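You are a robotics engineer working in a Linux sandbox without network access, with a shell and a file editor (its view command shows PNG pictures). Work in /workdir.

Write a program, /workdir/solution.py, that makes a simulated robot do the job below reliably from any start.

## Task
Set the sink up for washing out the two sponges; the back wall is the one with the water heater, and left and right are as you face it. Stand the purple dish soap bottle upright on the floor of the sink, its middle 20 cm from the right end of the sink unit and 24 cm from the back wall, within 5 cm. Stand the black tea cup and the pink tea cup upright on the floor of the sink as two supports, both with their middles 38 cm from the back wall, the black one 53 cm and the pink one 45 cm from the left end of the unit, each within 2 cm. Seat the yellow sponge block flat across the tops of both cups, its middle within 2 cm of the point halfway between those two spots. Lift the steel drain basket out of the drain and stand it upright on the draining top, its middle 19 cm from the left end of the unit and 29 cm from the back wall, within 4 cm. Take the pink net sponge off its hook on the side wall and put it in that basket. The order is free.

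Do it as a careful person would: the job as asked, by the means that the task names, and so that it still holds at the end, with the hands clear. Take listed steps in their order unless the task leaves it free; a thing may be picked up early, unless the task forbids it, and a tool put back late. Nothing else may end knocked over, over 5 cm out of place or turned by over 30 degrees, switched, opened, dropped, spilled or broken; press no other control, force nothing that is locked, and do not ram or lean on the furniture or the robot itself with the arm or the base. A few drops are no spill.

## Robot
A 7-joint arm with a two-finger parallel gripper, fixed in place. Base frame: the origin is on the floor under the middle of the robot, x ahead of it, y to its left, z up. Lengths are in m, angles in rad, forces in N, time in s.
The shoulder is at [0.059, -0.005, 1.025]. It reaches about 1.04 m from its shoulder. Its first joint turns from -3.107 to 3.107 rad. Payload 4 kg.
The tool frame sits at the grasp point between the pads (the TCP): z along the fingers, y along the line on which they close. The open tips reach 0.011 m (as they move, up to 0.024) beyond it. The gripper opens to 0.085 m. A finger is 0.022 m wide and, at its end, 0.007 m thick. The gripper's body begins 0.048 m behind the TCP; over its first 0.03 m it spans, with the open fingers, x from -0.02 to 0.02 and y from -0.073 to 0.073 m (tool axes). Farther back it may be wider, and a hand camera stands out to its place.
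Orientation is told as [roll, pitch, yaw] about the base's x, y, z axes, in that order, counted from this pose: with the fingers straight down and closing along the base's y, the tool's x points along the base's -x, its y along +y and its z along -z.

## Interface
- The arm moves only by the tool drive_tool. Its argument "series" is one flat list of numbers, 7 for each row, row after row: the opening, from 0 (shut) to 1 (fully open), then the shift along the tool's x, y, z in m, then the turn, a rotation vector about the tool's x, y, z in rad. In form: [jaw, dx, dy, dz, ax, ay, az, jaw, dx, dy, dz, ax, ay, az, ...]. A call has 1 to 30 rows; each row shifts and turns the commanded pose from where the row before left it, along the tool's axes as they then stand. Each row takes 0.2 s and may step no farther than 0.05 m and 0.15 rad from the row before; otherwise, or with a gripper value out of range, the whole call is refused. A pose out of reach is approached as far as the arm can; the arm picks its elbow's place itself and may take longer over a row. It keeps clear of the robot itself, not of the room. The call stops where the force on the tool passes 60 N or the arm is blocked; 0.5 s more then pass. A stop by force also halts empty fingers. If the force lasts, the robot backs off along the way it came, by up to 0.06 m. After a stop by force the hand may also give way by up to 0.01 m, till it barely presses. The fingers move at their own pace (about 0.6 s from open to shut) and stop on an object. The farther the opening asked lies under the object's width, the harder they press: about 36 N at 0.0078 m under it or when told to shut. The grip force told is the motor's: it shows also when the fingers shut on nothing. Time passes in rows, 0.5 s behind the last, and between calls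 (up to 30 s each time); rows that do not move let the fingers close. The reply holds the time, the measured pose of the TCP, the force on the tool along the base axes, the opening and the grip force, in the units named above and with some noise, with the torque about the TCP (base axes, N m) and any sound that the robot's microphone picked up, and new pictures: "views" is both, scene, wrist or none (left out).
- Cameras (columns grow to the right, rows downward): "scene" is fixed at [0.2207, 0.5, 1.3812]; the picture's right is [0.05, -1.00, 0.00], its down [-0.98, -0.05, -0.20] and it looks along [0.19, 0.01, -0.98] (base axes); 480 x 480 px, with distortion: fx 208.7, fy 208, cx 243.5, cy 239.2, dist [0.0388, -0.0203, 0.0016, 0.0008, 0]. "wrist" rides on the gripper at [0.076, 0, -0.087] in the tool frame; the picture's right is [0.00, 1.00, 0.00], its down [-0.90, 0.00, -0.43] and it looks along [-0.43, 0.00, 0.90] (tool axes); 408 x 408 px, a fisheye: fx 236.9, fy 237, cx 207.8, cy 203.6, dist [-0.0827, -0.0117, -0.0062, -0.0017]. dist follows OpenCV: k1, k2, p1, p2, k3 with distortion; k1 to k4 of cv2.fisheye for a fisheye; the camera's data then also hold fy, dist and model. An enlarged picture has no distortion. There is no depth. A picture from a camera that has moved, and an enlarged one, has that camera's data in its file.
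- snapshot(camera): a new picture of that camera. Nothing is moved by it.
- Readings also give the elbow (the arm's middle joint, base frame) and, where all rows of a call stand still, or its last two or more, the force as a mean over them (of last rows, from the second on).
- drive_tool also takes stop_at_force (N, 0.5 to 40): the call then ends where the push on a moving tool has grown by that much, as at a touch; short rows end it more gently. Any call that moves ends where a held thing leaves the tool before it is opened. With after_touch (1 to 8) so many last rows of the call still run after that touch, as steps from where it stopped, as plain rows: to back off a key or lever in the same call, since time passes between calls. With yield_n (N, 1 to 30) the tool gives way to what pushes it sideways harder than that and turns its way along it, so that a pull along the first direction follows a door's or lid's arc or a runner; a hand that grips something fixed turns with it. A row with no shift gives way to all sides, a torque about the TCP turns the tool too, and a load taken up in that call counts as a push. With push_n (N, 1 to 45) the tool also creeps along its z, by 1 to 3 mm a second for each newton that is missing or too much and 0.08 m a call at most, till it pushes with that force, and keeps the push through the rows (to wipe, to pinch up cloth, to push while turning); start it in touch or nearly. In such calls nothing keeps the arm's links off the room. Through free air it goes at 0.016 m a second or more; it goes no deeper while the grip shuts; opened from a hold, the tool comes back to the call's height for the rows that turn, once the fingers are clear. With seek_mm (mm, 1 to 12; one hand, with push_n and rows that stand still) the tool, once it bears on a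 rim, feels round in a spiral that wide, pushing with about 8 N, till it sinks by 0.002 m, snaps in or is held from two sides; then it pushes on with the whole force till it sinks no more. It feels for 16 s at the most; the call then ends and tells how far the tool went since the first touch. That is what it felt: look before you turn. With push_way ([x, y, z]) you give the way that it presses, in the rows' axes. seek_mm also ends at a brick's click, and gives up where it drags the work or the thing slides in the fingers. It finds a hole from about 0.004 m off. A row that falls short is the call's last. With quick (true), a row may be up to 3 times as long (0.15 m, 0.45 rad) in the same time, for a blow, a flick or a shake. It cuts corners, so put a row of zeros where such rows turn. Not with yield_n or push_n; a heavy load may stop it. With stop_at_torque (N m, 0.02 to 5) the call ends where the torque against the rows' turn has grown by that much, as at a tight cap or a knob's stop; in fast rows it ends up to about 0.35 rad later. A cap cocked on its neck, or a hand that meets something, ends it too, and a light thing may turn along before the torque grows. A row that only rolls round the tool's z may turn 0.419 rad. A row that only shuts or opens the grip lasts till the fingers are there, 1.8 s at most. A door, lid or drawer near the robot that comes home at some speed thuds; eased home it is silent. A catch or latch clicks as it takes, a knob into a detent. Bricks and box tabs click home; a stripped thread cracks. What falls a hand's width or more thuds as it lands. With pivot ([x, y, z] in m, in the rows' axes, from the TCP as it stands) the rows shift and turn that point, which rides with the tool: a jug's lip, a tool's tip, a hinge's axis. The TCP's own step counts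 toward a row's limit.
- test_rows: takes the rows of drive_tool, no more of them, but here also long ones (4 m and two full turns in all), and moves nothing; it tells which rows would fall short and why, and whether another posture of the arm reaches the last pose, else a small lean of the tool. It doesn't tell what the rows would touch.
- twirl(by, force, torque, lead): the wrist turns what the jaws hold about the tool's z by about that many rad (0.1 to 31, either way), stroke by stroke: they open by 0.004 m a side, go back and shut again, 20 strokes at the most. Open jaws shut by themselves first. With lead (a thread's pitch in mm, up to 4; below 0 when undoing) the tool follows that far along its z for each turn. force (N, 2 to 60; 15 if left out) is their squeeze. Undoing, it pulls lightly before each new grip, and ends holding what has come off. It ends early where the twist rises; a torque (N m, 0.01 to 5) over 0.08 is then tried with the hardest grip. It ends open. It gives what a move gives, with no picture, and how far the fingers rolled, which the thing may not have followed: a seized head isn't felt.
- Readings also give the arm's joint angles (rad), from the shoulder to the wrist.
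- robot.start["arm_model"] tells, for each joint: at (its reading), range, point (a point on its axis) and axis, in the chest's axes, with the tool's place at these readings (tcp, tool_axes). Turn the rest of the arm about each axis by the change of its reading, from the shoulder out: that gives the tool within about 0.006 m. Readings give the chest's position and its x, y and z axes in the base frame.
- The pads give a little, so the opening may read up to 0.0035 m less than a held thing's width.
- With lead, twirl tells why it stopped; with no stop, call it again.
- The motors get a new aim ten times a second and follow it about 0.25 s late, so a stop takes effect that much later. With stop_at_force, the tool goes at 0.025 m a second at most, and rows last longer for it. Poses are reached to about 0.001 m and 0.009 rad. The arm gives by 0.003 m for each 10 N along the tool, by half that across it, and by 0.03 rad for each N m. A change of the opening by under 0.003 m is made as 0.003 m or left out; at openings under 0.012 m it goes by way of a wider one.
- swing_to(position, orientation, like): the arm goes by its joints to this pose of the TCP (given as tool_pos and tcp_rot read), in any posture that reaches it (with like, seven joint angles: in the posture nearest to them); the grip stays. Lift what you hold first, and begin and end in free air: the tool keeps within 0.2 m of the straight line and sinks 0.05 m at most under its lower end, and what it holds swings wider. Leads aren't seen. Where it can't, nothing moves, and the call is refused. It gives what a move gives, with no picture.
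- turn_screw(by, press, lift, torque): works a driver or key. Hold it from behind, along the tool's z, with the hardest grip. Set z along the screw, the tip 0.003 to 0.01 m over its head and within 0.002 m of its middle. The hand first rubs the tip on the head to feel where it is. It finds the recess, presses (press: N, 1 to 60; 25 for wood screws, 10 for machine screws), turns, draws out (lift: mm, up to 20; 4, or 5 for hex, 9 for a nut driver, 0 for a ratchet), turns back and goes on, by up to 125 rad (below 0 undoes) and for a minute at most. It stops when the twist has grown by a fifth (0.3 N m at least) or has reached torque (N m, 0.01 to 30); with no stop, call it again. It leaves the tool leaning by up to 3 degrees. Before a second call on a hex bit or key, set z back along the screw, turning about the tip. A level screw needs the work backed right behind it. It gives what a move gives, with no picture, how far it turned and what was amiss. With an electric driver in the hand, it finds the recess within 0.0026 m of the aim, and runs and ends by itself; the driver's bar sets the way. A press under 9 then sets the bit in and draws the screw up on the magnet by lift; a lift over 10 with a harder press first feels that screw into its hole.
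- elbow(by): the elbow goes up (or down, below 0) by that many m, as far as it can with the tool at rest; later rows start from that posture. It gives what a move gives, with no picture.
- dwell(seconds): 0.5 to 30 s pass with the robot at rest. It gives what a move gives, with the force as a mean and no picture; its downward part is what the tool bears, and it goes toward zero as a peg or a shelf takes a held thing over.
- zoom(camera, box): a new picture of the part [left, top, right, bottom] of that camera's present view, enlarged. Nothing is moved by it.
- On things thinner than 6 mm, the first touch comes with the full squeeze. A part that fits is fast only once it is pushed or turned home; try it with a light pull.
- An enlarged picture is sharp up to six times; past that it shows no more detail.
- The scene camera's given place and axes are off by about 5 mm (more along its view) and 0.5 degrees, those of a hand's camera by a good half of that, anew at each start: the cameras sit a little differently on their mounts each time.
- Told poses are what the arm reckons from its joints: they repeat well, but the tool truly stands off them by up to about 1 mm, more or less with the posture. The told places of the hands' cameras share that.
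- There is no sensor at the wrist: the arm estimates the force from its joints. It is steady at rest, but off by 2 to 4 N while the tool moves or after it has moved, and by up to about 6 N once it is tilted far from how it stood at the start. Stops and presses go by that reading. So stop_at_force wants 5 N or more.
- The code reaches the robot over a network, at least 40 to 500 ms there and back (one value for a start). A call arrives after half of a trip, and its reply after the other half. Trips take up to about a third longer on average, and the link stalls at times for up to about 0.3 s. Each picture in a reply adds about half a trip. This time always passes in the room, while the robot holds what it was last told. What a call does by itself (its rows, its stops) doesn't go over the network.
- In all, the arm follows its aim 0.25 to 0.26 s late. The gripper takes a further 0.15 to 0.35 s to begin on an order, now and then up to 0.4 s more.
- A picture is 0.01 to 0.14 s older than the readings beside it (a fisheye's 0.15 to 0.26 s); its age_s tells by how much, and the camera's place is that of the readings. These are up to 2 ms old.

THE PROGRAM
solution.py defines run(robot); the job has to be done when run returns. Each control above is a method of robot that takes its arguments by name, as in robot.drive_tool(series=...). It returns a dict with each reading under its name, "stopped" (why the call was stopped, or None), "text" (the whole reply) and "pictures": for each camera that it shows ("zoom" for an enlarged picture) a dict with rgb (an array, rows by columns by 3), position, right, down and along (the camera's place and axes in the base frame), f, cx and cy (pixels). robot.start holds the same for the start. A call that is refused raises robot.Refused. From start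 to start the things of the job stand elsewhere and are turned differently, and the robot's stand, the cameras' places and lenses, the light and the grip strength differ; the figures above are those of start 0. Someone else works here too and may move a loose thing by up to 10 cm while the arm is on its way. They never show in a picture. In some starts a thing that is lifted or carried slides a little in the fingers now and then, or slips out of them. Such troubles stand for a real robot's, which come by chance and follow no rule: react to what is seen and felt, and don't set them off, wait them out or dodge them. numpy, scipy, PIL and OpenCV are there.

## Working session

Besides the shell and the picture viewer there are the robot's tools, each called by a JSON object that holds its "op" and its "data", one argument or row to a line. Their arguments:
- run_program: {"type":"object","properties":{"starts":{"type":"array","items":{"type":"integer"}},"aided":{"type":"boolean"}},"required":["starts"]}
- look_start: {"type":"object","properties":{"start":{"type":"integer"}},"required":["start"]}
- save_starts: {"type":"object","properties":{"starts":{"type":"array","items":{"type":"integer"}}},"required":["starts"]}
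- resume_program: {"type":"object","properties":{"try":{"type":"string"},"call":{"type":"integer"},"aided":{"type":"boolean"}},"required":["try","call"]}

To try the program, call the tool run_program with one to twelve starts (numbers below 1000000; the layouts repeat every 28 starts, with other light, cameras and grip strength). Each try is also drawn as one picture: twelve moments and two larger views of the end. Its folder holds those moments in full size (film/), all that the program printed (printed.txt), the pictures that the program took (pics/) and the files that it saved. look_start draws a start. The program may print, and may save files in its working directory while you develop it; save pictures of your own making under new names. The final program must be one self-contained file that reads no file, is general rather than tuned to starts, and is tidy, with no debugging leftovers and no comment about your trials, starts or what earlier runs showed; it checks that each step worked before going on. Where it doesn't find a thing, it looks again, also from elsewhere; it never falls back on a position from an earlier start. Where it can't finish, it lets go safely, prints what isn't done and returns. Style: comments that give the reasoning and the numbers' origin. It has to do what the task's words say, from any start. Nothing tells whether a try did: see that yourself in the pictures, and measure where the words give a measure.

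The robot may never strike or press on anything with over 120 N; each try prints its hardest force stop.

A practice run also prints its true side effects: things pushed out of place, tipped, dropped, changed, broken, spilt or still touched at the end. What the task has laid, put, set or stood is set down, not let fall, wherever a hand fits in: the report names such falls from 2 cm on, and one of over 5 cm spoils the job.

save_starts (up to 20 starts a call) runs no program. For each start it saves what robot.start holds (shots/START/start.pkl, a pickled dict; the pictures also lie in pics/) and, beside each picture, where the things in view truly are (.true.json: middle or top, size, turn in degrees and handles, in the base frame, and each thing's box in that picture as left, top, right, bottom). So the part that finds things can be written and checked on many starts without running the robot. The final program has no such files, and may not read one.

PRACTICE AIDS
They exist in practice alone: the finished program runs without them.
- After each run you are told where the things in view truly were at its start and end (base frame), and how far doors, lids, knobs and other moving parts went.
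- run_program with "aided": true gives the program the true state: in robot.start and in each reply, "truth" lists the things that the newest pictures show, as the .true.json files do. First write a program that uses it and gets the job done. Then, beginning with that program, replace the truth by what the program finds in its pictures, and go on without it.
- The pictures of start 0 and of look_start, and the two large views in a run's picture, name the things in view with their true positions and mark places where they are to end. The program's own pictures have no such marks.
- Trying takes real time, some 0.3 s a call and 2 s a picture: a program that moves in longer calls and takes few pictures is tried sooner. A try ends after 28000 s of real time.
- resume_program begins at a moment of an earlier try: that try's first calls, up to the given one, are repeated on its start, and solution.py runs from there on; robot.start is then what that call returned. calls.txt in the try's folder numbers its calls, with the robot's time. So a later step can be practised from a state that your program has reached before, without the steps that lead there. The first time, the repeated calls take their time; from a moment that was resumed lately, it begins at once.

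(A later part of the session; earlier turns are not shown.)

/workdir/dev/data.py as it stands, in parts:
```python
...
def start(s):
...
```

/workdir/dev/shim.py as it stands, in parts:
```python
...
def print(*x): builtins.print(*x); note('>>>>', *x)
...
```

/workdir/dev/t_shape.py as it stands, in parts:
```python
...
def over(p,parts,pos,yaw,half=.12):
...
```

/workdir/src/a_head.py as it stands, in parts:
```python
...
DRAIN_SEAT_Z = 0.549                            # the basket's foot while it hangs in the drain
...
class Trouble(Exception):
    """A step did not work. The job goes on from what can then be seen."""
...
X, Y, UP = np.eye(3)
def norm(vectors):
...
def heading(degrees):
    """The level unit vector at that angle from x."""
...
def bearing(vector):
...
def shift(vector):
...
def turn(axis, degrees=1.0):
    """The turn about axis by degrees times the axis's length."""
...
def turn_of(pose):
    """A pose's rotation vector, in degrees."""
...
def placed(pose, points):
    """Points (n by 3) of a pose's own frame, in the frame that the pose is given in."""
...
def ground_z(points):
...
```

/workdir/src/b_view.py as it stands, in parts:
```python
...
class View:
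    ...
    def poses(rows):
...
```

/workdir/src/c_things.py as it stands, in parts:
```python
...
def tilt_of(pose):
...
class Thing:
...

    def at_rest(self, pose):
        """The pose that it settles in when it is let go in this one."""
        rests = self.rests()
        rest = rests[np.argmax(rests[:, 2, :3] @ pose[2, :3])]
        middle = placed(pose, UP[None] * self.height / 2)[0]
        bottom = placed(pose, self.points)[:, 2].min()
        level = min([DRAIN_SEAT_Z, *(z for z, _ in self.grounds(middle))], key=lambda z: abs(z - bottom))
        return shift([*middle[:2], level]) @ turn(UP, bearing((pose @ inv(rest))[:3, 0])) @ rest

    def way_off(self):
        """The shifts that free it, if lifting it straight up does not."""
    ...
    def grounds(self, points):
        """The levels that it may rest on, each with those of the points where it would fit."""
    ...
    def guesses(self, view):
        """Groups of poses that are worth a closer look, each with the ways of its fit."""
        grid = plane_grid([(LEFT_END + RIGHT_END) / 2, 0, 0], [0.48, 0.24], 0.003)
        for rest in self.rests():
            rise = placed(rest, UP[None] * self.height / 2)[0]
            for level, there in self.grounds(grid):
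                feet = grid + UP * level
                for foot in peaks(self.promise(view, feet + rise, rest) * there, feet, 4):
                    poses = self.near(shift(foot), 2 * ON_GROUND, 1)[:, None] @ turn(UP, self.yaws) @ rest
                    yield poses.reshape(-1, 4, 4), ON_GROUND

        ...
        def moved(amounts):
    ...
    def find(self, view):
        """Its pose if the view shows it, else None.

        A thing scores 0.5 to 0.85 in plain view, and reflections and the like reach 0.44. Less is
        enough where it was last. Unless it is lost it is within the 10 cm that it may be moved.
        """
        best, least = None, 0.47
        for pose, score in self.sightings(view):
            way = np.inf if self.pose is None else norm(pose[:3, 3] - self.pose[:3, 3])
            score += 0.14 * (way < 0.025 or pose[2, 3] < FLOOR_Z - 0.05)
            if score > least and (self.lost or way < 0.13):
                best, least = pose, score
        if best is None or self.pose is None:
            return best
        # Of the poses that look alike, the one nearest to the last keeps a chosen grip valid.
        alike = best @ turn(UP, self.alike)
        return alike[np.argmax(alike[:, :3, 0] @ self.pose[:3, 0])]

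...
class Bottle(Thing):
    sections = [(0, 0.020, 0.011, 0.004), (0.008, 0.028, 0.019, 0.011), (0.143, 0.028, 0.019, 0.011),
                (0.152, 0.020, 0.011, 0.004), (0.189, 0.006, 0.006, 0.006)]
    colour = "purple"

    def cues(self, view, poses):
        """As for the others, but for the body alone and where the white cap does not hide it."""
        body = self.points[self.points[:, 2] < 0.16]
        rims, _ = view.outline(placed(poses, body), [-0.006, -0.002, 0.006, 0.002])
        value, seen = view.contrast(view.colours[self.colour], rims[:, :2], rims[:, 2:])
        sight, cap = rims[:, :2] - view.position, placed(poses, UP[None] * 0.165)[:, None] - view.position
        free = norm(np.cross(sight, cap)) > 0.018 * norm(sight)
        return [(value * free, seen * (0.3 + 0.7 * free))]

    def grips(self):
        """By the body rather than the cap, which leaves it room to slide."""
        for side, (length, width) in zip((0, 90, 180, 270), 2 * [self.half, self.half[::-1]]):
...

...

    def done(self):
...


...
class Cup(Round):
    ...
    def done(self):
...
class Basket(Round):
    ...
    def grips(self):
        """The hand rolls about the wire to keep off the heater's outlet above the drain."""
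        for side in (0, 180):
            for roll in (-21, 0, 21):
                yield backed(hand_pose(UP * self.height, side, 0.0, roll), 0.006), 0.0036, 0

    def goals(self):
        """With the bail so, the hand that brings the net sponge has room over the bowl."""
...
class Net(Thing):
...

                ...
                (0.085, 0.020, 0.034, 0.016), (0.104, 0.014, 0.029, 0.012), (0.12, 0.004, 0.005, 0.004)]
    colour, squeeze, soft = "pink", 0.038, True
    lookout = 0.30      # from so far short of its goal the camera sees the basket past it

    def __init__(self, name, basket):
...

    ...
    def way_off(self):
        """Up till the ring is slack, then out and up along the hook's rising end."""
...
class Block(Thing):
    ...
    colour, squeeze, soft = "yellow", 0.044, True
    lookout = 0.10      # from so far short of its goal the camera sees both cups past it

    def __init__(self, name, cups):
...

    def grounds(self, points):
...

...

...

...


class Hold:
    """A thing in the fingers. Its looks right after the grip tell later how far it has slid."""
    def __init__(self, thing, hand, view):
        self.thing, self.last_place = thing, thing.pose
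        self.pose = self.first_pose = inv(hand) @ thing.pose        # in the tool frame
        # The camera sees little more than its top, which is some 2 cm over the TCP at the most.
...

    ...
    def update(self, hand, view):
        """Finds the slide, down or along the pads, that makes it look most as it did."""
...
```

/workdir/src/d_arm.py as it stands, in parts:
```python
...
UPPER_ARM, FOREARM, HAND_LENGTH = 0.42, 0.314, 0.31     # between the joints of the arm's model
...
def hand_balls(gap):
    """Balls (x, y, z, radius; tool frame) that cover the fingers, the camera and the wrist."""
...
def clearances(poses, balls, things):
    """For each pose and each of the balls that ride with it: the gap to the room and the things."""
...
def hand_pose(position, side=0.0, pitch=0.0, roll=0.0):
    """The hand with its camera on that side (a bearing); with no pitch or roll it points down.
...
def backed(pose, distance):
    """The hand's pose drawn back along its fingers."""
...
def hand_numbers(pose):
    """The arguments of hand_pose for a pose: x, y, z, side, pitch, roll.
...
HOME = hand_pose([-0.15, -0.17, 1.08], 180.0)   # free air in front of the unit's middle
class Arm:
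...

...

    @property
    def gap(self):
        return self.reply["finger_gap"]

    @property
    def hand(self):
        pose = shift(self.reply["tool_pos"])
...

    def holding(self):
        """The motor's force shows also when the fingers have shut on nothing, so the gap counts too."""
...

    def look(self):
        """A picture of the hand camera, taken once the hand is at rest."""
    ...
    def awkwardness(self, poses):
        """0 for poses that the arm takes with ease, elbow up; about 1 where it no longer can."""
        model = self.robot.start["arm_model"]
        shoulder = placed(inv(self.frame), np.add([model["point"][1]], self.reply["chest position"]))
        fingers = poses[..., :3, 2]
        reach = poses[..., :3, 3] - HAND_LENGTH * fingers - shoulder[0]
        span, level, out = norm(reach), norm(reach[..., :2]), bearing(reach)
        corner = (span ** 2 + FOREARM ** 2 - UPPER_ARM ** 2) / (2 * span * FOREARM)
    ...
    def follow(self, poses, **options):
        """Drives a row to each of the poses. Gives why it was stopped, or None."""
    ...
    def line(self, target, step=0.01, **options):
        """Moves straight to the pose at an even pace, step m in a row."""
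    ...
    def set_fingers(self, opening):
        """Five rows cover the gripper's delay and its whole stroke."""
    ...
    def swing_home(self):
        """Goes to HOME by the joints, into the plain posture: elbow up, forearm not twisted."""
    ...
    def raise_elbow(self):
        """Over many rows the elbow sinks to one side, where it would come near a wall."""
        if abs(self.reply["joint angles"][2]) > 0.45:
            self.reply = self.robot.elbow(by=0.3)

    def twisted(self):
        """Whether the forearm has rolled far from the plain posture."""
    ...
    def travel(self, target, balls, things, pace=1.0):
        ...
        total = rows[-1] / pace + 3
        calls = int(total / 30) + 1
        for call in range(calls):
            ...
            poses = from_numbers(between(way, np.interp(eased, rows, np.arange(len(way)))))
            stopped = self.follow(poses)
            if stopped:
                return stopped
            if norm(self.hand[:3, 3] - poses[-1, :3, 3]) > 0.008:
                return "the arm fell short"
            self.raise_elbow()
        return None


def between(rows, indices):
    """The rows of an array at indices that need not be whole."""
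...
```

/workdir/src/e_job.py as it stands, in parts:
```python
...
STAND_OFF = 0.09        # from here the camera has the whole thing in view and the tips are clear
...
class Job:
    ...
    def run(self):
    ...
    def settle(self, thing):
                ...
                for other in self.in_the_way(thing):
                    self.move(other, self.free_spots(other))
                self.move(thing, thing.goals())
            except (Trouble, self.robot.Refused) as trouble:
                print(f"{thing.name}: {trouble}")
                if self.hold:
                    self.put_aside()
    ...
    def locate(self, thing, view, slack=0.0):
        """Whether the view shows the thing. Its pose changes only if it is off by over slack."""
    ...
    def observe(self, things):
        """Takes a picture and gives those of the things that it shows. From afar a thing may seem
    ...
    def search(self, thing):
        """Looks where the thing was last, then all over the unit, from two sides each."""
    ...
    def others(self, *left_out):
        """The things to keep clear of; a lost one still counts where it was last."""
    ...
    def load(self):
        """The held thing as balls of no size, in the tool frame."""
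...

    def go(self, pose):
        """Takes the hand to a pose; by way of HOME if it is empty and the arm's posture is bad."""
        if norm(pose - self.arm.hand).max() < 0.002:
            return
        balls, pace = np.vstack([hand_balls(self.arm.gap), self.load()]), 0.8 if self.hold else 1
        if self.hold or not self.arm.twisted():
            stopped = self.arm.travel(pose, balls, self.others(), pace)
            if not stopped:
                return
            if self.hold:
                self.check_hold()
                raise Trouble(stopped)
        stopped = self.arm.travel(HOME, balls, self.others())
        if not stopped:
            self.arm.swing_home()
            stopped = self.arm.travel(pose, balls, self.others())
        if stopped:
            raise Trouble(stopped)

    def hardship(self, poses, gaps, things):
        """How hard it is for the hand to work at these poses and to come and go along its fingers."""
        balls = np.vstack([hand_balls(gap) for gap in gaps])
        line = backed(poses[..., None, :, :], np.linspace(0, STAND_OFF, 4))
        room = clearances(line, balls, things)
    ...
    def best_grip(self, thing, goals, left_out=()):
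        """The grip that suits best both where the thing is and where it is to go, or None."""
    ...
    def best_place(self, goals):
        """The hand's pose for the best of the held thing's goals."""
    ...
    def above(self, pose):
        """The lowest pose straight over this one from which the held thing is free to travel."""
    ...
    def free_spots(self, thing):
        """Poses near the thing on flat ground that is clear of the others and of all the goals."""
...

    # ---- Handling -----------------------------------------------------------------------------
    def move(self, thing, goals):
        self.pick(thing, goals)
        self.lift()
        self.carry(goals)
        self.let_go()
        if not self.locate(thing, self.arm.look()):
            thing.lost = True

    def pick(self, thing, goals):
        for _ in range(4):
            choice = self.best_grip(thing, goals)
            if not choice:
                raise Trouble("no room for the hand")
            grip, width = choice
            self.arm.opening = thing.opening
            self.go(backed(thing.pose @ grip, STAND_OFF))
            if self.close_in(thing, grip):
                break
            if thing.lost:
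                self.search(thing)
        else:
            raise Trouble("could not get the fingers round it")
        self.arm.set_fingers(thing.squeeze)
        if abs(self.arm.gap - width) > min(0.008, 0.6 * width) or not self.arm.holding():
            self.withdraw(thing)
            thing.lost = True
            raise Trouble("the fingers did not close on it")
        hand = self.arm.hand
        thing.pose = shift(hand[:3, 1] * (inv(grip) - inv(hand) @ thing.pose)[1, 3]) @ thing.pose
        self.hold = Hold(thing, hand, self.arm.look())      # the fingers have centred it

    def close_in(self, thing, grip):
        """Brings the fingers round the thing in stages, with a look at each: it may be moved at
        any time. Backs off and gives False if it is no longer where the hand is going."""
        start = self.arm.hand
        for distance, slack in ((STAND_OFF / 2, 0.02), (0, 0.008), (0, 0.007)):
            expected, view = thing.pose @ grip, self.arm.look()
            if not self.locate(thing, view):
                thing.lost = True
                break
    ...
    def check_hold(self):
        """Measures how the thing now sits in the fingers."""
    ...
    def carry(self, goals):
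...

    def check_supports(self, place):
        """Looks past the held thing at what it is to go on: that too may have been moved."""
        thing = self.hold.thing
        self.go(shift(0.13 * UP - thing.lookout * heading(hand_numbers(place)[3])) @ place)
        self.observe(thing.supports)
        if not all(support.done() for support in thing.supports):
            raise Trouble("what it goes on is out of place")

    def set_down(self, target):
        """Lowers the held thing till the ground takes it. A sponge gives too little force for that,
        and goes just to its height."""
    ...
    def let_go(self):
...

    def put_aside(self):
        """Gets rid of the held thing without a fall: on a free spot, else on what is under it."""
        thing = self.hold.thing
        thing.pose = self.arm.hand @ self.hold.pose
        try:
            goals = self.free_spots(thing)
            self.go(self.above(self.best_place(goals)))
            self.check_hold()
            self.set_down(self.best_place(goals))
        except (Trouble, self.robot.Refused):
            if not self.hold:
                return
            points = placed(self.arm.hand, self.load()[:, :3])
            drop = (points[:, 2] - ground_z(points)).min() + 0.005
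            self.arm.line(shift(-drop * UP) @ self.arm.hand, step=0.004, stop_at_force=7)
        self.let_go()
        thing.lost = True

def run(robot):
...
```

```bash
cd /workdir && cat dev/shim.py dev/build.py dev/data.py dev/show.py dev/mont.py
```

```text
# ==== development shim ====
import builtins, pickle, traceback, time as _time
np.set_printoptions(precision=4, suppress=True, linewidth=220)
_out = open('out.txt', 'w')
def note(*x): builtins.print(*x, file=_out, flush=True)
def print(*x): builtins.print(*x); note('>>>>', *x)
_G = dict(log=[], truth={}, tag='start', true_frame=None, job=None)
_NAMES = {'soap bottle': 'dish soap bottle', 'pink cup': 'tea cup', 'black cup': 'tea cup', 'drain basket': 'drain basket', 'net sponge': 'net sponge', 'yellow sponge': 'kitchen sponge'}
def true_poses(name, truth, F):
    out = []
    for t in truth or []:
        if t['name'] != _NAMES[name]: continue
        c = placed(inv(F), np.array([t['centre']]))[0]; yaw0 = bearing(F[:3, 0])
        if 'corners' in t:
            k = np.array(t['corners']); e = k[1] - k[0] if norm(k[1] - k[0]) > norm(k[2] - k[1]) else k[2] - k[1]
            P = shift(c - UP * .015) @ turn(UP, bearing(e) - yaw0)
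        else:
            yaw = 0 if 'cup' in name else t['yaw'] - yaw0
            z = t['foot_top_z'][0] + (.004 if 'net' in name else 0)
            P = shift([c[0], c[1], z]) @ turn(UP, yaw)
        out.append((P, t))
    return out
class _Robot:
    def __init__(s, r): s.r = r; s.start = r.start; s.Refused = r.Refused; s.n = 0
    def __getattr__(s, k):
        def call(**kw):
            r = getattr(s.r, k)(**kw); s.n += 1; job = _G['job']; a = job.arm
            if k in ('snapshot', 'zoom'):
                p = dict(list(r['pictures'].values())[0])
                _G['log'].append(dict(picture=p, gap=a.gap, frame=a.frame, true_frame=_G['true_frame'], hand=a.hand, truth=r.get('truth'), tag=_G['tag'], call=s.n,
                    held=job.hold.thing.name if job.hold else None, in_hand=job.hold and job.hold.pose, poses={t.name: t.pose for t in job.things}))
                _G['truth'] = r.get('truth'); note('  #%d look %d' % (s.n, len(_G['log']) - 1), _G['tag'])
                if job.hold and r.get('truth'):
                    for P, t in true_poses(job.hold.thing.name, r['truth'], a.frame):
                        if norm(P[:3, 3] - a.hand[:3, 3]) < .2: note('      held truth: centre-tcp', placed(inv(a.frame), np.array([t['centre']]))[0] - a.hand[:3, 3], 'tilt', t.get('tilt'), 'yaw', t.get('yaw'), t.get('foot_top_z'))
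            elif 'tool_pos' in r:
                old = a.reply; a.reply = r
                note('  #%d %s t=%.0f' % (s.n, k, r['time_s']), hand_numbers(a.hand).round(3), 'gap', r['finger_gap'], r['grasp_force'], 'F', np.round(r['wrist_force'], 1), 'q', np.round(r['joint angles'], 1), (r['stopped'] or '')[:70], *[l for l in r['text'].split('\n') if 'sound' in l or 'heard' in l])
                E = placed(inv(a.frame), np.array([r['elbow']]))[0]; W = backed(a.hand, .31)[:3, 3]
                c = (room_distance(E + np.linspace(0, 1, 8)[:, None] * (W - E)) - .05).min()
                if c < .06 and a.frame[0, 3]: note('      ARM NEAR %.3f' % c, 'elbow', E.round(2), 'wrist', W.round(2))
                a.reply = old
            return r
        return call
def _wrap(cls, name):
    f = getattr(cls, name)
    def g(self, *a, **k):
        who = next((x.name for x in a if isinstance(x, Thing)), self.hold.thing.name if getattr(self, 'hold', None) else '')
        old = _G['tag']; _G['tag'] = name + ':' + who; note(name, who)
        try: return f(self, *a, **k)
        finally: _G['tag'] = old
    setattr(cls, name, g)
for _n in ('survey', 'move', 'pick', 'close_in', 'lift', 'carry', 'set_down', 'let_go', 'search', 'put_aside', 'check_supports', 'find_unit'):
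    if hasattr(Job, _n): _wrap(Job, _n)
_loc = Job.locate
def _locate(self, thing, view, slack=0.0):
    _G['scores'] = []; ok = _loc(self, thing, view, slack); sc = _G['scores']; err = ''
    if ok and _G['truth'] and _G['true_frame'] is not None:
        W = inv(_G['true_frame']) @ self.arm.frame @ thing.pose
        c = [P for P, t in true_poses(thing.name, _G['truth'], _G['true_frame'])]
        if c:
            P = min(c, key=lambda P: norm((P - W)[:3, 3])); e = (W - P)[:3, 3] * 1000
            err = 'err %s %.0f%s' % (e.round(), 0 if 'cup' in thing.name else (bearing(W[:3, 0]) - bearing(P[:3, 0]) + 90) % 180 - 90, ' BIGERR' if norm(e) > 25 else '')
        else: err = 'NOT IN TRUTH'
    if ok or not slack or max(sc, default=0) > .3:
        note('   %s %s' % ('at' if ok else 'unseen', thing.name), *([thing.pose[:3, 3].round(3), bearing(thing.pose[:3, 0]).round(), 'tilt %.0f' % tilt_of(thing.pose)] if ok else []), 'scores', np.round(sc[:1], 2), np.round(sorted(sc[1:])[::-1][:3], 2), err)
    return ok
Job.locate = _locate
_si = Thing.sightings
def _sightings(self, view):
    r = _si(self, view); _G['scores'] = [x[1] for x in r]; return r
Thing.sightings = _sightings
_up = Hold.update
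def _update(self, hand, view):
    _up(self, hand, view); note('   slide', (hand[:3, :3] @ (self.pose - self.first_pose)[:3, 3] * 1000).round())
Hold.update = _update
_fs = fit_sink
def fit_sink(view):
    r = _fs(view); F = _G['job'].arm.frame @ r[0]; note('   sink score %.2f' % r[1], F[:2, 3], bearing(F[:3, 0]).round(2), 'err', None if _G['true_frame'] is None else ((inv(_G['true_frame']) @ F)[:2, 3] * 1000).round()); return r
def run(robot):
    r = _Robot(robot); job = _G['job'] = Job(r)
    b = [t for t in robot.start.get('truth') or [] if t['name'] == 'sink bowl']
    if b: _G['true_frame'] = shift([*b[0]['top'][:2], 0]) @ turn(UP, -45)
    t0 = _time.process_time()
    try:
        if 'before_run' in globals(): before_run(job)
        else: job.run()
    except Exception:
        print(traceback.format_exc()[-900:])
    finally:
        note('cpu', _time.process_time() - t0); pickle.dump(_G['log'], open('log.pkl', 'wb'))
import sys,glob
s=''.join(open(f).read() for f in sorted(glob.glob('/workdir/src/[a-z]_*.py')))
if len(sys.argv)>1:
    s+='\nMODE=%r\n'%sys.argv[1]+open('/workdir/dev/shim.py').read()
    for f in sys.argv[2:]: s+='\n'+open(f).read()
compile(s,'solution.py','exec')
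open('/workdir/solution.py','w').write(s); print(s.count('\n'),'lines')
import pickle,json,glob,numpy as np,time
from PIL import Image
np.set_printoptions(precision=4,suppress=True,linewidth=200)
for _f in sorted(glob.glob('/workdir/src/[a-z]_*.py')): exec(compile(open(_f).read(),_f,'exec'))
S45=turn(UP,-45)[:3,:3]
def frame(o): return shift(o)@turn(UP,-45)
def start(s):
    st=pickle.load(open(f'/workdir/shots/{s}/start.pkl','rb'))
    T=[]
    for c in('scene','wrist'):
        for t in json.load(open(f'/workdir/shots/{s}/pics/000_{c}.true.json'))['things']:
            if not any(t['name']==u['name'] and t.get('centre')==u.get('centre') for u in T): T.append(t)
    o=[t for t in T if t['name']=='sink bowl'][0]['top']
    return st,T,np.array([o[0],o[1],0.])
def sheet(ims,c=4,name='/workdir/dev/m.png',n=None):
    n=n or ims[0].shape[1]; h=int(n*ims[0].shape[0]/ims[0].shape[1])
    M=Image.new('RGB',(c*n,((len(ims)+c-1)//c)*h))
    for i,im in enumerate(ims): M.paste(Image.fromarray(np.uint8(im)).convert('RGB').resize((n,h),Image.LANCZOS),(i%c*n,i//c*h))
    M.save(name)
def local(t,o):
    c=S45.T@(np.array(t['centre'])-o); return c
def logs(pattern):
    for f in sorted(glob.glob(pattern)):
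        yield f.split('/')[-2],pickle.load(open(f,'rb'))
_src=open('/workdir/dev/shim.py').read(); exec(_src[_src.index('_NAMES ='):_src.index('class _Robot')])
def entry_view(e): return View(e['picture'],e['true_frame'],e['gap'])
def make_things():
    cups=[Cup("pink cup",PINK_SPOT,True),Cup("black cup",BLACK_SPOT,False)]
    basket=Basket("drain basket")
    return [Bottle("soap bottle"),*cups,basket,Net("net sponge",basket),Block("yellow sponge",cups)]
def truths(L):
    """per entry: name -> (pose, raw) in the true frame; cups told apart by continuity"""
    out=[]; cup={}
    for e in L:
        F=e['true_frame']; d={}
        for n in _NAMES:
            c=true_poses(n,e['truth'],F)
            if 'cup' not in n and c: d[n]=c[0]
        c=true_poses('pink cup',e['truth'],F); hand=inv(F)@e['frame']@e['hand']
        if not cup and len(c)==2:
            c.sort(key=lambda x:x[0][0,3]); cup={'black cup':c[0][0][:3,3],'pink cup':c[1][0][:3,3]}
        if e['held'] and 'cup' in e['held']: cup[e['held']]=hand[:3,3]-.06*UP
        if cup and c:
            opts=[p for p in ((['pink cup','black cup'],['black cup','pink cup']))]
            best=min(opts,key=lambda o:sum(norm(cup[n]-x[0][:3,3])**2 for n,x in zip(o,c)))
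            for n,x in zip(best,c): d[n]=x; cup[n]=x[0][:3,3]
        out.append(d)
    return out
exec(open('/workdir/dev/data.py').read())
import sys
O=pickle.load(open('/tmp/find.pkl','rb')); TH={t.name:t for t in make_things()}
def draw(im,v,th,P,col,k):
    if isinstance(th,(Cup,Basket)):
        cs=[hoop(P[None],.0325,.078)[0][0]] if isinstance(th,Cup) else [hoop(P[None],.06,.07)[0][0],placed(P,np.array([[-.046,0,.075],[.046,0,.075]]))]
    else: cs=[v.outline(placed(P,th.points[:64] if isinstance(th,Bottle) else th.points),[0])[0][0]]
    for c in cs: cv2.polylines(im,[np.int32(v.project(c)*k+k/2-.5)],True,col,1,cv2.LINE_AA)
ims=[]
for a in sys.argv[1:]:
    run,i,n=a.split(':'); o=[o for o in O if o['run'].endswith('start'+run) and o['i']==int(i) and n in o['name']][-1]
    e=pickle.load(open(f"/workdir/runs/{o['run']}/log.pkl",'rb'))[o['i']]; v=entry_view(e); th=TH[o['name']]
    im=cv2.resize(np.uint8((e['picture']['rgb']/255.)**.7*255),None,fx=3,fy=3,interpolation=cv2.INTER_CUBIC)
    P,s=max(o['res'],key=lambda r:r[1]) if o['res'] else (o['true'],0)
    if o['true'] is not None: draw(im,v,th,o['true'],(0,255,0),3)
    draw(im,v,th,P,(255,0,0),3)
    th.pose=P; c=np.clip(v.project(th.middle[None])[0]*3,300,924).astype(int); im=im[c[1]-300:c[1]+300,c[0]-300:c[0]+300].copy()
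    cv2.putText(im,'%s %.2f'%(a,s),(5,25),0,.8,(255,255,0),2); ims.append(im)
sheet(ims,4,n=440)
import sys,pickle,numpy as np
from PIL import Image,ImageDraw
L=list(enumerate(pickle.load(open('/workdir/runs/'+sys.argv[1]+'/log.pkl','rb'))))
if len(sys.argv)>2: L=[(i,p) for i,p in L if str(i) in sys.argv[2:] or any(a in p['tag'] for a in sys.argv[2:] if not a.isdigit())]
c=2 if len(L)<=2 else 4 if len(L)<=12 else 6 if len(L)<=24 else 8
n=min(600,1800//c)
M=Image.new('RGB',(c*n,((len(L)+c-1)//c)*n))
for k,(i,p) in enumerate(L):
    im=Image.fromarray(p['picture']['rgb']).resize((n,n),Image.LANCZOS);ImageDraw.Draw(im).text((3,3),'%d %s'%(i,p['tag']),fill='lime');M.paste(im,(k%c*n,k//c*n))
M.save('/workdir/dev/m.png')
```

```bash
cd /workdir && ls runs | tail -30; ls runs/015_start17; python dev/mont.py 015_start17 33 34 35 36 37 38 39 40 41 42 43 44; grep -n "check_supports" -A25 runs/015_start17/out.txt | head -70 | cut -c1-220
```

```text
007_start2
007_start3
007_start4
007_start5
007_start6
007_start7
007_start8
008_start6
009_start6
010_start6
010_start9
011_start10
011_start11
011_start12
011_start13
011_start14
011_start15
011_start16
011_start17
011_start18
011_start19
012_start17
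013_start20
013_start21
013_start22
013_start23
013_start24
013_start25
014_start26
015_start17
calls.txt
film
film.png
log.pkl
out.txt
pics
printed.txt
solution.py
202:check_supports net sponge
203-  #100 drive_tool t=236 [ 0.043 -0.12   1.13  74.307 55.293 -0.804] gap 0.0405 6.6 F [ 2.3 -0.8  2.8] q [ 1.4 -0.3  0.7  2.2  1.   0.3 -0.9] 
204-  #101 elbow t=238 [ 0.043 -0.12   1.13  74.542 55.812 -1.137] gap 0.0405 7.2 F [ 1.5 -0.5  2.9] q [ 1.2 -0.3  0.6  2.2  0.9  0.2 -0.8] 
205-  #102 drive_tool t=246 [ -0.142  -0.147   1.041 142.48   59.989  -0.069] gap 0.0405 6.7 F [-0.6  0.8  1.6] q [ 2.4 -1.2  1.2  2.2  0.9  0.6  0.2] stopped in row 19: the arm was blocked (upper arm on something outsid
206-      ARM NEAR 0.012 elbow [ 0.29 -0.53  1.16] wrist [ 0.07 -0.31  1.2 ]
207:  #103 look 37 check_supports:net sponge
208-      held truth: centre-tcp [-0.0017  0.0014 -0.0293] tilt 2 yaw 105.0 [0.938, 1.087]
209-   slide [ 2. -2. -0.]
210->>>> net sponge: stopped in row 19: the arm was blocked (upper arm on something outside); the commanded pose is now the measured one
211-put_aside net sponge
212-  #104 drive_tool t=248 [ -0.141  -0.146   1.041 142.317  59.989   0.   ] gap 0.0405 7.1 F [-0.2  0.9  1.6] q [ 2.4 -1.2  1.2  2.2  0.9  0.6  0.2] stopped in row 2: the arm was blocked (upper arm on something outside
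213-      ARM NEAR 0.012 elbow [ 0.29 -0.53  1.16] wrist [ 0.07 -0.31  1.2 ]
214-  #105 look 38 put_aside:net sponge
215-      held truth: centre-tcp [-0.0019  0.0012 -0.0294] tilt 2 yaw 104.0 [0.938, 1.087]
216-   slide [ 2. -2. -0.]
217-  #106 drive_tool t=250 [ -0.141  -0.146   1.041 142.317  59.989   0.   ] gap 0.0405 6.4 F [-0.1  0.7  1.7] q [ 2.4 -1.2  1.2  2.2  0.9  0.6  0.2] stopped in row 2: the arm was blocked (upper arm on something outside
218-      ARM NEAR 0.012 elbow [ 0.29 -0.53  1.16] wrist [ 0.07 -0.31  1.2 ]
219-let_go net sponge
220-  #107 drive_tool t=251 [ -0.14   -0.145   1.041 142.268  59.989   0.069] gap 0.0785 0.1 F [-0.2  0.4  2.3] q [ 2.4 -1.2  1.2  2.2  0.9  0.6  0.2] stopped in row 1: the arm was blocked (upper arm on something outside
221-      ARM NEAR 0.012 elbow [ 0.29 -0.53  1.16] wrist [ 0.07 -0.31  1.2 ]
222-  #108 drive_tool t=254 [ -0.152  -0.155   1.048 143.766  59.475  -0.596] gap 0.0851 0.4 F [0.  0.9 3.4] q [ 2.4 -1.2  1.2  2.2  0.9  0.6  0.2] stopped in row 3: the arm was blocked (upper arm on something outside) h
223-      ARM NEAR 0.016 elbow [ 0.29 -0.53  1.18] wrist [ 0.06 -0.31  1.21]
224-search net sponge
225-  #109 drive_tool t=260 [-0.213 -0.215  1.033 45.247 29.794 -0.   ] gap 0.0851 0.1 F [2.3 0.7 1.5] q [ 1.5  0.1 -0.   2.   0.6  1.2 -1.8] 
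226-  #110 look 39 search:net sponge
227-   unseen net sponge scores [0.19] [0.4  0.31] 
228-  #111 drive_tool t=266 [ -0.071  -0.216   1.034 134.666  30.08   -0.104] gap 0.0851 0.0 F [1.5 1.4 0.6] q [ 2.1 -0.8  1.1  2.1  0.5  1.   0.4] 
229-  #112 elbow t=269 [ -0.071  -0.216   1.034 134.651  30.023  -0.156] gap 0.0851 0.1 F [ 2.4 -0.9  1. ] q [ 1.4 -0.1  1.1  2.1 -0.5  1.   1.5] 
230-  #113 look 40 search:net sponge
231-   unseen net sponge scores [0.23] [0.39 0.26] 
232-  #114 drive_tool t=273 [-0.05  -0.21   1.04  90.265 27.101 -0.106] gap 0.0851 0.0 F [ 0.8 -2.  -0.6] q [ 1.  -0.2  0.4  2.2  0.   0.7  0.2] 
```

View /workdir/dev/m.png

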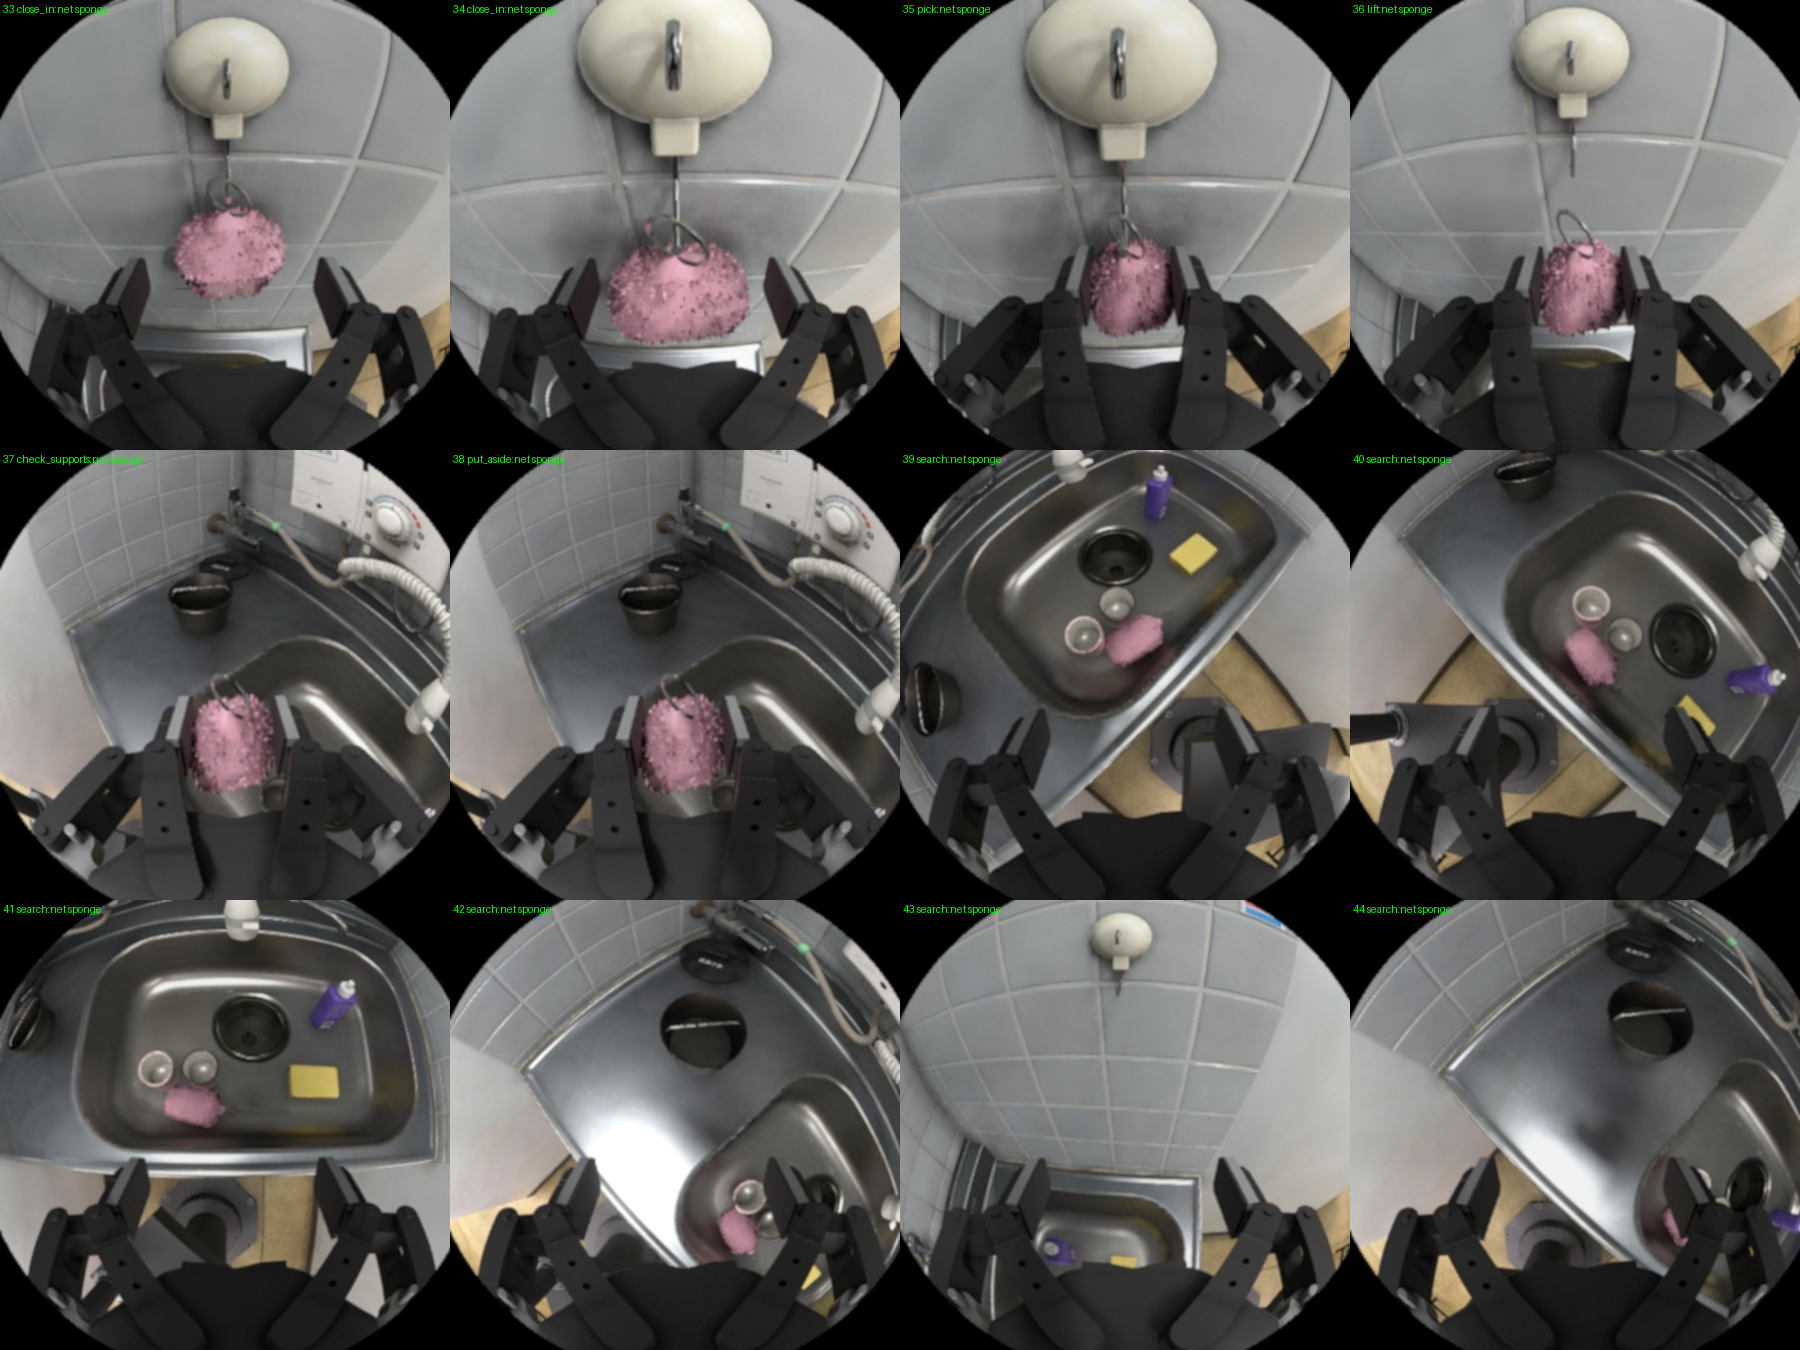

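```bash
cd /workdir && python - <<'EOF'
import re
def sub(f,a,b,n=1):
    s=open(f).read(); assert s.count(a)>=1,(f,a); open(f,'w').write(s.replace(a,b) if n==0 else s.replace(a,b,n))
A='src/d_arm.py'; J='src/e_job.py'; T='src/c_things.py'
sub(A,'''    def holding(self):''','''    @property
    def shoulder(self):
        point = np.add(self.robot.start["arm_model"]["point"][1], self.reply["chest position"])
        return placed(inv(self.frame), point[None])[0]

    def holding(self):''')
sub(A,'''        model = self.robot.start["arm_model"]
        shoulder = placed(inv(self.frame), np.add([model["point"][1]], self.reply["chest position"]))
        fingers = poses[..., :3, 2]
        reach = poses[..., :3, 3] - HAND_LENGTH * fingers - shoulder[0]
''','''        fingers = poses[..., :3, 2]
        reach = poses[..., :3, 3] - HAND_LENGTH * fingers - self.shoulder
''')
sub(A,'''        if abs(self.reply["joint angles"][2]) > 0.45:
            self.reply''','''        elbow = placed(inv(self.frame), np.array([self.reply["elbow"]]))[0]
        out = bearing(backed(self.hand, HAND_LENGTH)[:3, 3] - self.shoulder)
        if abs((elbow - self.shoulder) @ heading(out + 90)) > 0.1:
            self.reply''')
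sub(A,"calls = int(total / 30) + 1","calls = int(total / 18) + 1     # short enough to catch the elbow before it has sunk far")
sub(A,'''            stopped = self.follow(poses)
            if stopped:
                return stopped
''','''            self.raise_elbow()
            stopped = self.follow(poses)
            if stopped:
                return stopped
''')
sub(A,'''                return "the arm fell short"
            self.raise_elbow()
        return None''','''                return "the arm fell short"
        self.raise_elbow()
        return None''')
s=open(J).read()
i=s.index('    def go(self, pose):'); j=s.index('    def hardship(')
s=s[:i]+'''    def go(self, pose):
        """Takes the hand to a pose; by way of HOME if it is stopped or the arm's posture is bad."""
        if norm(pose - self.arm.hand).max() < 0.002:
            return
        if (self.hold or not self.arm.twisted()) and not self.travel(pose):
            return
        stopped = self.travel(HOME)
        if not stopped:
            if not self.hold:
                self.arm.swing_home()
            self.observe([thing for thing in self.others() if not thing.lost])
            stopped = self.travel(pose)
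        if stopped:
            raise Trouble(stopped)

    def travel(self, pose):
        balls = np.vstack([hand_balls(self.arm.gap), self.load()])
        stopped = self.arm.travel(pose, balls, self.others(), pace=0.8 if self.hold else 1.0)
        if stopped and self.hold:
            self.check_hold()
        return stopped

'''+s[j:]
i=s.index('    def check_supports('); j=s.index('    def set_down(')
s=s[:i]+'''    def check_supports(self, place):
        """Looks at what the held thing is to go on: that too may have been moved. From 10 cm short
        of the goal and with the hand upright, the camera sees past the thing."""
        supports, side = self.hold.thing.supports, hand_numbers(place)[3]
        self.go(hand_pose(place[:3, 3] + 0.13 * UP - 0.10 * heading(side), side, 15.0))
        self.observe(supports)
        if not all(support.done() for support in supports):
            raise Trouble("what it goes on is out of place")

'''+s[j:]
i=s.index('    def put_aside('); j=s.index('def run(robot)')
s=s[:i]+'''    def put_aside(self):
        """Gets rid of the held thing without a fall: on a free spot, else on what is under it."""
        thing = self.hold.thing
        thing.pose, thing.lost = self.arm.hand @ self.hold.pose, True
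        try:
            self.carry(lambda: self.free_spots(thing))
        except (Trouble, self.robot.Refused):
            if not self.hold:
                return
            points = placed(self.arm.hand, self.load()[:, :3])
            target = shift(-UP * (points[:, 2] - ground_z(points)).min()) @ self.arm.hand
            self.arm.raise_elbow()
            self.set_down(target, anywhere=True)
        self.let_go()


'''+s[j:]
open(J,'w').write(s)
sub(T,"    lookout = 0.30      # from so far short of its goal the camera sees the basket past it\n","")
sub(T,"    lookout = 0.10      # from so far short of its goal the camera sees both cups past it\n","")
EOF
python dev/mont.py 011_start17 21 22 23 24 && python - <<'EOF'
import pickle
from PIL import Image
L=pickle.load(open('/workdir/runs/011_start17/log.pkl','rb'))
print([(i,e['tag']) for i,e in enumerate(L)][18:28])
EOF
```

```text
[(18, 'close_in:black cup'), (19, 'close_in:black cup'), (20, 'pick:black cup'), (21, 'lift:black cup'), (22, 'carry:black cup'), (23, 'move:black cup'), (24, 'close_in:drain basket'), (25, 'close_in:drain basket'), (26, 'close_in:drain basket'), (27, 'pick:drain basket')]
```

View /workdir/dev/m.png

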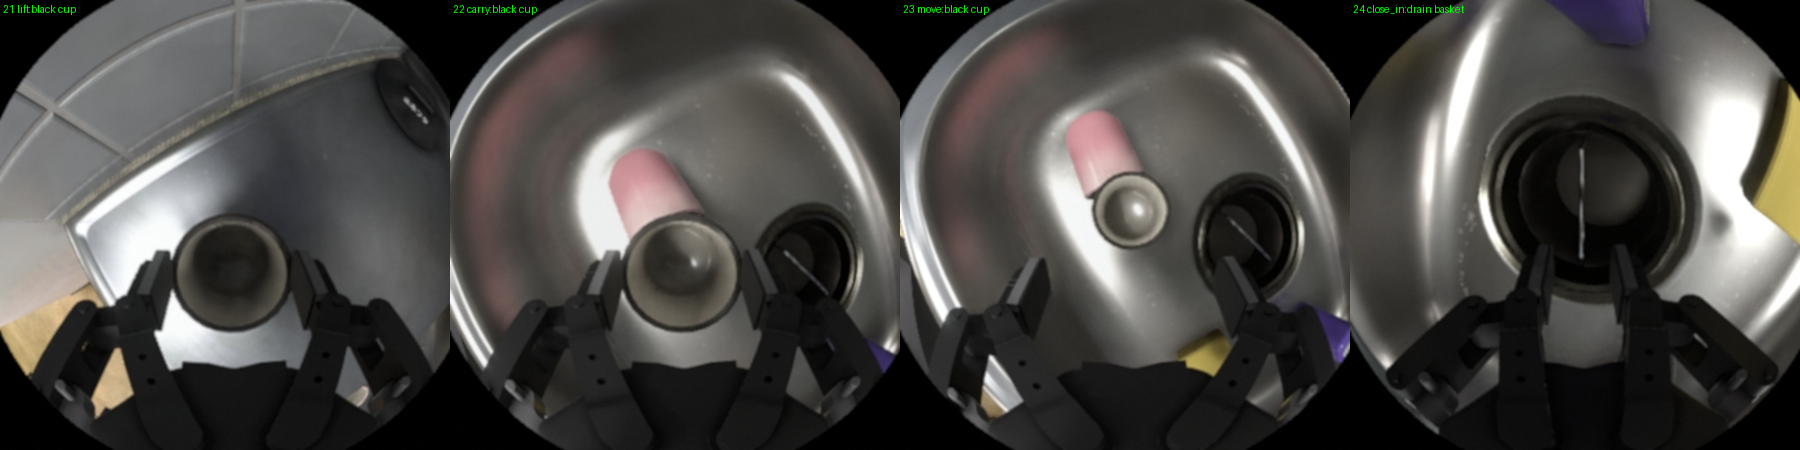

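```bash
cd /workdir && python - <<'EOF'
def sub(f,a,b,n=1):
    s=open(f).read(); assert s.count(a)>=1,(f,a); open(f,'w').write(s.replace(a,b) if n==0 else s.replace(a,b,n))
A='src/d_arm.py'; J='src/e_job.py'; T='src/c_things.py'
s=open(J).read()
i=s.index('    # ---- Handling ---'); j=s.index('def run(robot)')
s=s[:i]+'''    # ---- Handling -----------------------------------------------------------------------------
    def move(self, thing, aside=False):
        """Takes the thing to its goal, or else out of the way."""
        goals = self.free_spots(thing) if aside else thing.goals()
        self.pick(thing, goals)
        self.lift()
        if thing.supports and not aside:
            self.check_supports(self.best_place(goals))
            goals = thing.goals()
        self.carry(goals)
        self.let_go()
        if not self.locate(thing, self.arm.look()):
            thing.lost = True

    def pick(self, thing, goals):
        for _ in range(4):
            choice = self.best_grip(thing, goals)
            if not choice:
                raise Trouble("no room for the hand")
            grip, width = choice
            self.arm.opening = thing.opening
            self.go(backed(thing.pose @ grip, STAND_OFF))
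            if self.close_in(thing, grip):
                break
            if thing.lost:
                self.search(thing)
        else:
            raise Trouble("could not get the fingers round it")
        self.arm.set_fingers(thing.squeeze)
        if abs(self.arm.gap - width) > min(0.008, 0.6 * width) or not self.arm.holding():
            self.withdraw(thing)
            raise Trouble("the fingers did not close on it")
        hand = self.arm.hand
        thing.pose = shift(hand[:3, 1] * (inv(grip) - inv(hand) @ thing.pose)[1, 3]) @ thing.pose
        self.hold = Hold(thing, hand, self.arm.look())      # the fingers have centred it

    def close_in(self, thing, grip):
        """Brings the fingers round the thing in stages, with a look at each: it may be moved at
        any time. Backs off and gives False if it is no longer where the hand is going."""
        start = self.arm.hand
        for distance, slack in ((STAND_OFF / 2, 0.02), (0, 0.008)):
            if not self.grip_is_open(thing, grip, slack):
                break
            if self.arm.line(backed(thing.pose @ grip, distance), step=0.005, stop_at_force=10):
                break
        else:
            if self.grip_is_open(thing, grip, 0.007):
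                return True
        self.arm.line(start)
        return False

    def grip_is_open(self, thing, grip, slack):
        """Looks whether the thing is still in place, within slack, and no other in the hand's way."""
        expected, view = thing.pose @ grip, self.arm.look()
        if not self.locate(thing, view):
            thing.lost = True
            return False
        for other in self.others(thing):
            if not other.lost and norm(other.middle - thing.middle) < 0.25:
                self.locate(other, view, slack=0.02)
        change = inv(expected) @ thing.pose @ grip
        room = clearances(thing.pose @ grip, hand_balls(self.arm.gap), self.others(thing, *thing.supports))
        return norm(change[:3, 3]) < slack and norm(turn_of(change)) < 10 + 500 * slack and room.min() > -0.003

    def check_hold(self):
        """Measures how the thing now sits in the fingers."""
        thing = self.hold.thing
        if not self.arm.holding():
            pose, self.hold = self.arm.hand @ self.hold.pose, None
            thing.pose, thing.lost = thing.at_rest(pose, ground_z(pose[:3, 3])), True
            self.withdraw(thing)
            raise Trouble("it slipped out of the fingers")
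        self.hold.update(self.arm.hand, self.arm.look())

    def lift(self):
        thing, start = self.hold.thing, self.arm.hand
        poses = [shift(step) @ start for step in thing.way_off()] or [self.above(start)]
        for pose in poses:
            stopped = self.arm.line(pose, step=0.003 if len(poses) > 1 else 0.01)
            if stopped:
                break
        self.check_hold()
        if len(poses) == 1 and (stopped or self.hold.slide > 0.015):
            self.set_down(shift(thing.pose[:3, 3] - (self.arm.hand @ self.hold.pose)[:3, 3]) @ self.arm.hand)
            self.let_go()
            raise Trouble("it did not come up well, so it is gripped anew")

    def check_supports(self, place):
        """Looks at what the held thing is to go on: that too may have been moved. From 10 cm short
        of the goal and with the hand upright, the camera sees past the thing."""
        supports, side = self.hold.thing.supports, hand_numbers(place)[3]
        self.go(hand_pose(place[:3, 3] + 0.13 * UP - 0.10 * heading(side), side, 15.0))
        self.observe(supports)
        if not all(support.done() for support in supports):
            raise Trouble("what it goes on is out of place")

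    def carry(self, goals):
        for _ in range(4):
            self.go(self.above(self.best_place(goals)))
            before = self.hold.pose
            self.check_hold()
            if norm((self.hold.pose - before)[:3, 3]) < 0.012:
                break
        self.set_down(self.best_place(goals))

    def set_down(self, target):
        self.arm.line(shift(UP * (self.arm.hand[2, 3] - target[2, 3])) @ target)
        if not self.lower(target) or self.arm.hand[2, 3] > target[2, 3] + 0.02:
            self.arm.line(self.above(target))
            raise Trouble("did not feel the ground where it should be")

    def lower(self, target):
        """Lowers the held thing to about that pose, and gives whether something then bears it.
        A sponge gives too little force to be felt, and goes just to its height."""
        soft, heights = self.hold.thing.soft, [np.inf]
        for _ in range(4):
            stopped = self.arm.line(shift(-UP * (0.002 if soft else 0.02)) @ target, step=0.0025, stop_at_force=7)
            if not self.arm.holding():
                self.check_hold()
            if not stopped or "blocked" in stopped:
                return soft and not stopped
            # An early stop may be noise in the force; a second one at the same height is not.
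            heights.append(self.arm.hand[2, 3] - target[2, 3])
            if heights[-1] < 0.004 or heights[-2] - heights[-1] < 0.002:
                return True
        return False

    def let_go(self):
        thing = self.hold.thing
        thing.pose, self.hold = thing.at_rest(self.arm.hand @ self.hold.pose), None
        self.withdraw(thing)

    def withdraw(self, thing):
        self.arm.set_fingers(thing.opening)
        self.arm.line(backed(self.arm.hand, STAND_OFF), step=0.015)

    def put_aside(self):
        """Gets rid of the held thing without a fall: on a free spot, else on what is under it."""
        thing = self.hold.thing
        thing.pose = self.arm.hand @ self.hold.pose
        try:
            self.carry(self.free_spots(thing))
        except (Trouble, self.robot.Refused):
            if not self.hold:
                return
            self.arm.raise_elbow()
            points = placed(self.arm.hand, self.load()[:, :3])
            if not self.lower(shift(-UP * (points[:, 2] - ground_z(points)).min()) @ self.arm.hand):
                raise Trouble(f"the {thing.name} cannot be let go without a fall") from None
        self.let_go()


'''+s[j:]
open(J,'w').write(s)
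sub(J,'''                    self.move(other, self.free_spots(other))
                self.move(thing, thing.goals())
            except (Trouble, self.robot.Refused) as trouble:
                print(f"{thing.name}: {trouble}")
''','''                    self.move(other, aside=True)
                self.move(thing)
            except (Trouble, self.robot.Refused) as trouble:
                print(f"{thing.name}: {trouble}")
                thing.lost = True       # whatever went wrong, it is worth a new look
''')
sub(T,'''        self.thing, self.last_place = thing, thing.pose
''','''        self.thing = thing
''')
sub(T,'''    def at_rest(self, pose):
        """The pose that it settles in when it is let go in this one."""
        rests = self.rests()
        rest = rests[np.argmax(rests[:, 2, :3] @ pose[2, :3])]
        middle = placed(pose, UP[None] * self.height / 2)[0]
        bottom = placed(pose, self.points)[:, 2].min()
        level = min([DRAIN_SEAT_Z, *(z for z, _ in self.grounds(middle))], key=lambda z: abs(z - bottom))
        return''','''    def nearest_rest(self, pose):
        rests = (self.rests()[:, None] @ turn(UP, self.alike)).reshape(-1, 4, 4)
        return rests[np.argmax(np.round(rests[:, 2, :3] @ pose[2, :3], 6))]

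    def at_rest(self, pose, level=None):
        """The pose that it settles in when it is let go in this one."""
        rest, middle = self.nearest_rest(pose), placed(pose, UP[None] * self.height / 2)[0]
        if level is None:
            bottom = placed(pose, self.points)[:, 2].min()
            level = min([DRAIN_SEAT_Z, *(z for z, _ in self.grounds(middle))], key=lambda z: abs(z - bottom))
        return''')
sub(T,'''        for rest in self.rests():
            rise = placed(rest, UP[None] * self.height / 2)[0]
''','''        # Only a thing that was seen and then lost may have fallen over.
        rests = self.rests()[:1] if self.pose is None else self.rests() if self.lost else [self.nearest_rest(self.pose)]
        for rest in rests:
            rise = placed(rest, UP[None] * self.height / 2)[0]
            yaws = self.yaws if tilt_of(rest) < 10 else np.arange(0, 360, 20)
''')
sub(T,"@ turn(UP, self.yaws) @ rest\n","@ turn(UP, yaws) @ rest\n")
sub(T,"        if best is None or self.pose is None:\n","        if best is None or self.lost:\n")
sub(T,'''    colour = "purple"
''','''    colour = "purple"
    stances = [turn(X, 0), turn(X, 90), turn(Y, 90)]
''')
sub(T,'''    colour, squeeze, soft = "pink", 0.038, True
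''','''    colour, squeeze, soft = "pink", 0.038, True
    stances = [turn(Y, 90), turn(Y, 0)]     # upright it stays only in the basket
''')
sub(T,'''        for side in (0, 180):
            yield backed(hand_pose(UP * 0.092, side, 60.0), 0.004), 0.04, 0
''','''        for side in (0, 180):
            yield backed(hand_pose(UP * 0.092, side, 60.0), 0.004), 0.04, 0
            for pitch in (60, 80, -60):     # where it lies flat, the tips have to stay off the ground
                yield backed(hand_pose(UP * 0.088, side, pitch), 0.01), 0.04, 1
''')
S='dev/shim.py'
sub(S,"'q', np.round(r['joint angles'], 1),","'q', np.round(r['joint angles'], 1), 'el %.2f' % ((placed(inv(a.frame), np.array([r['elbow']]))[0] - a.shoulder) @ heading(bearing(backed(a.hand, .31)[:3, 3] - a.shoulder) + 90)),")
EOF
python dev/build.py log
```

```text
1454 lines
```

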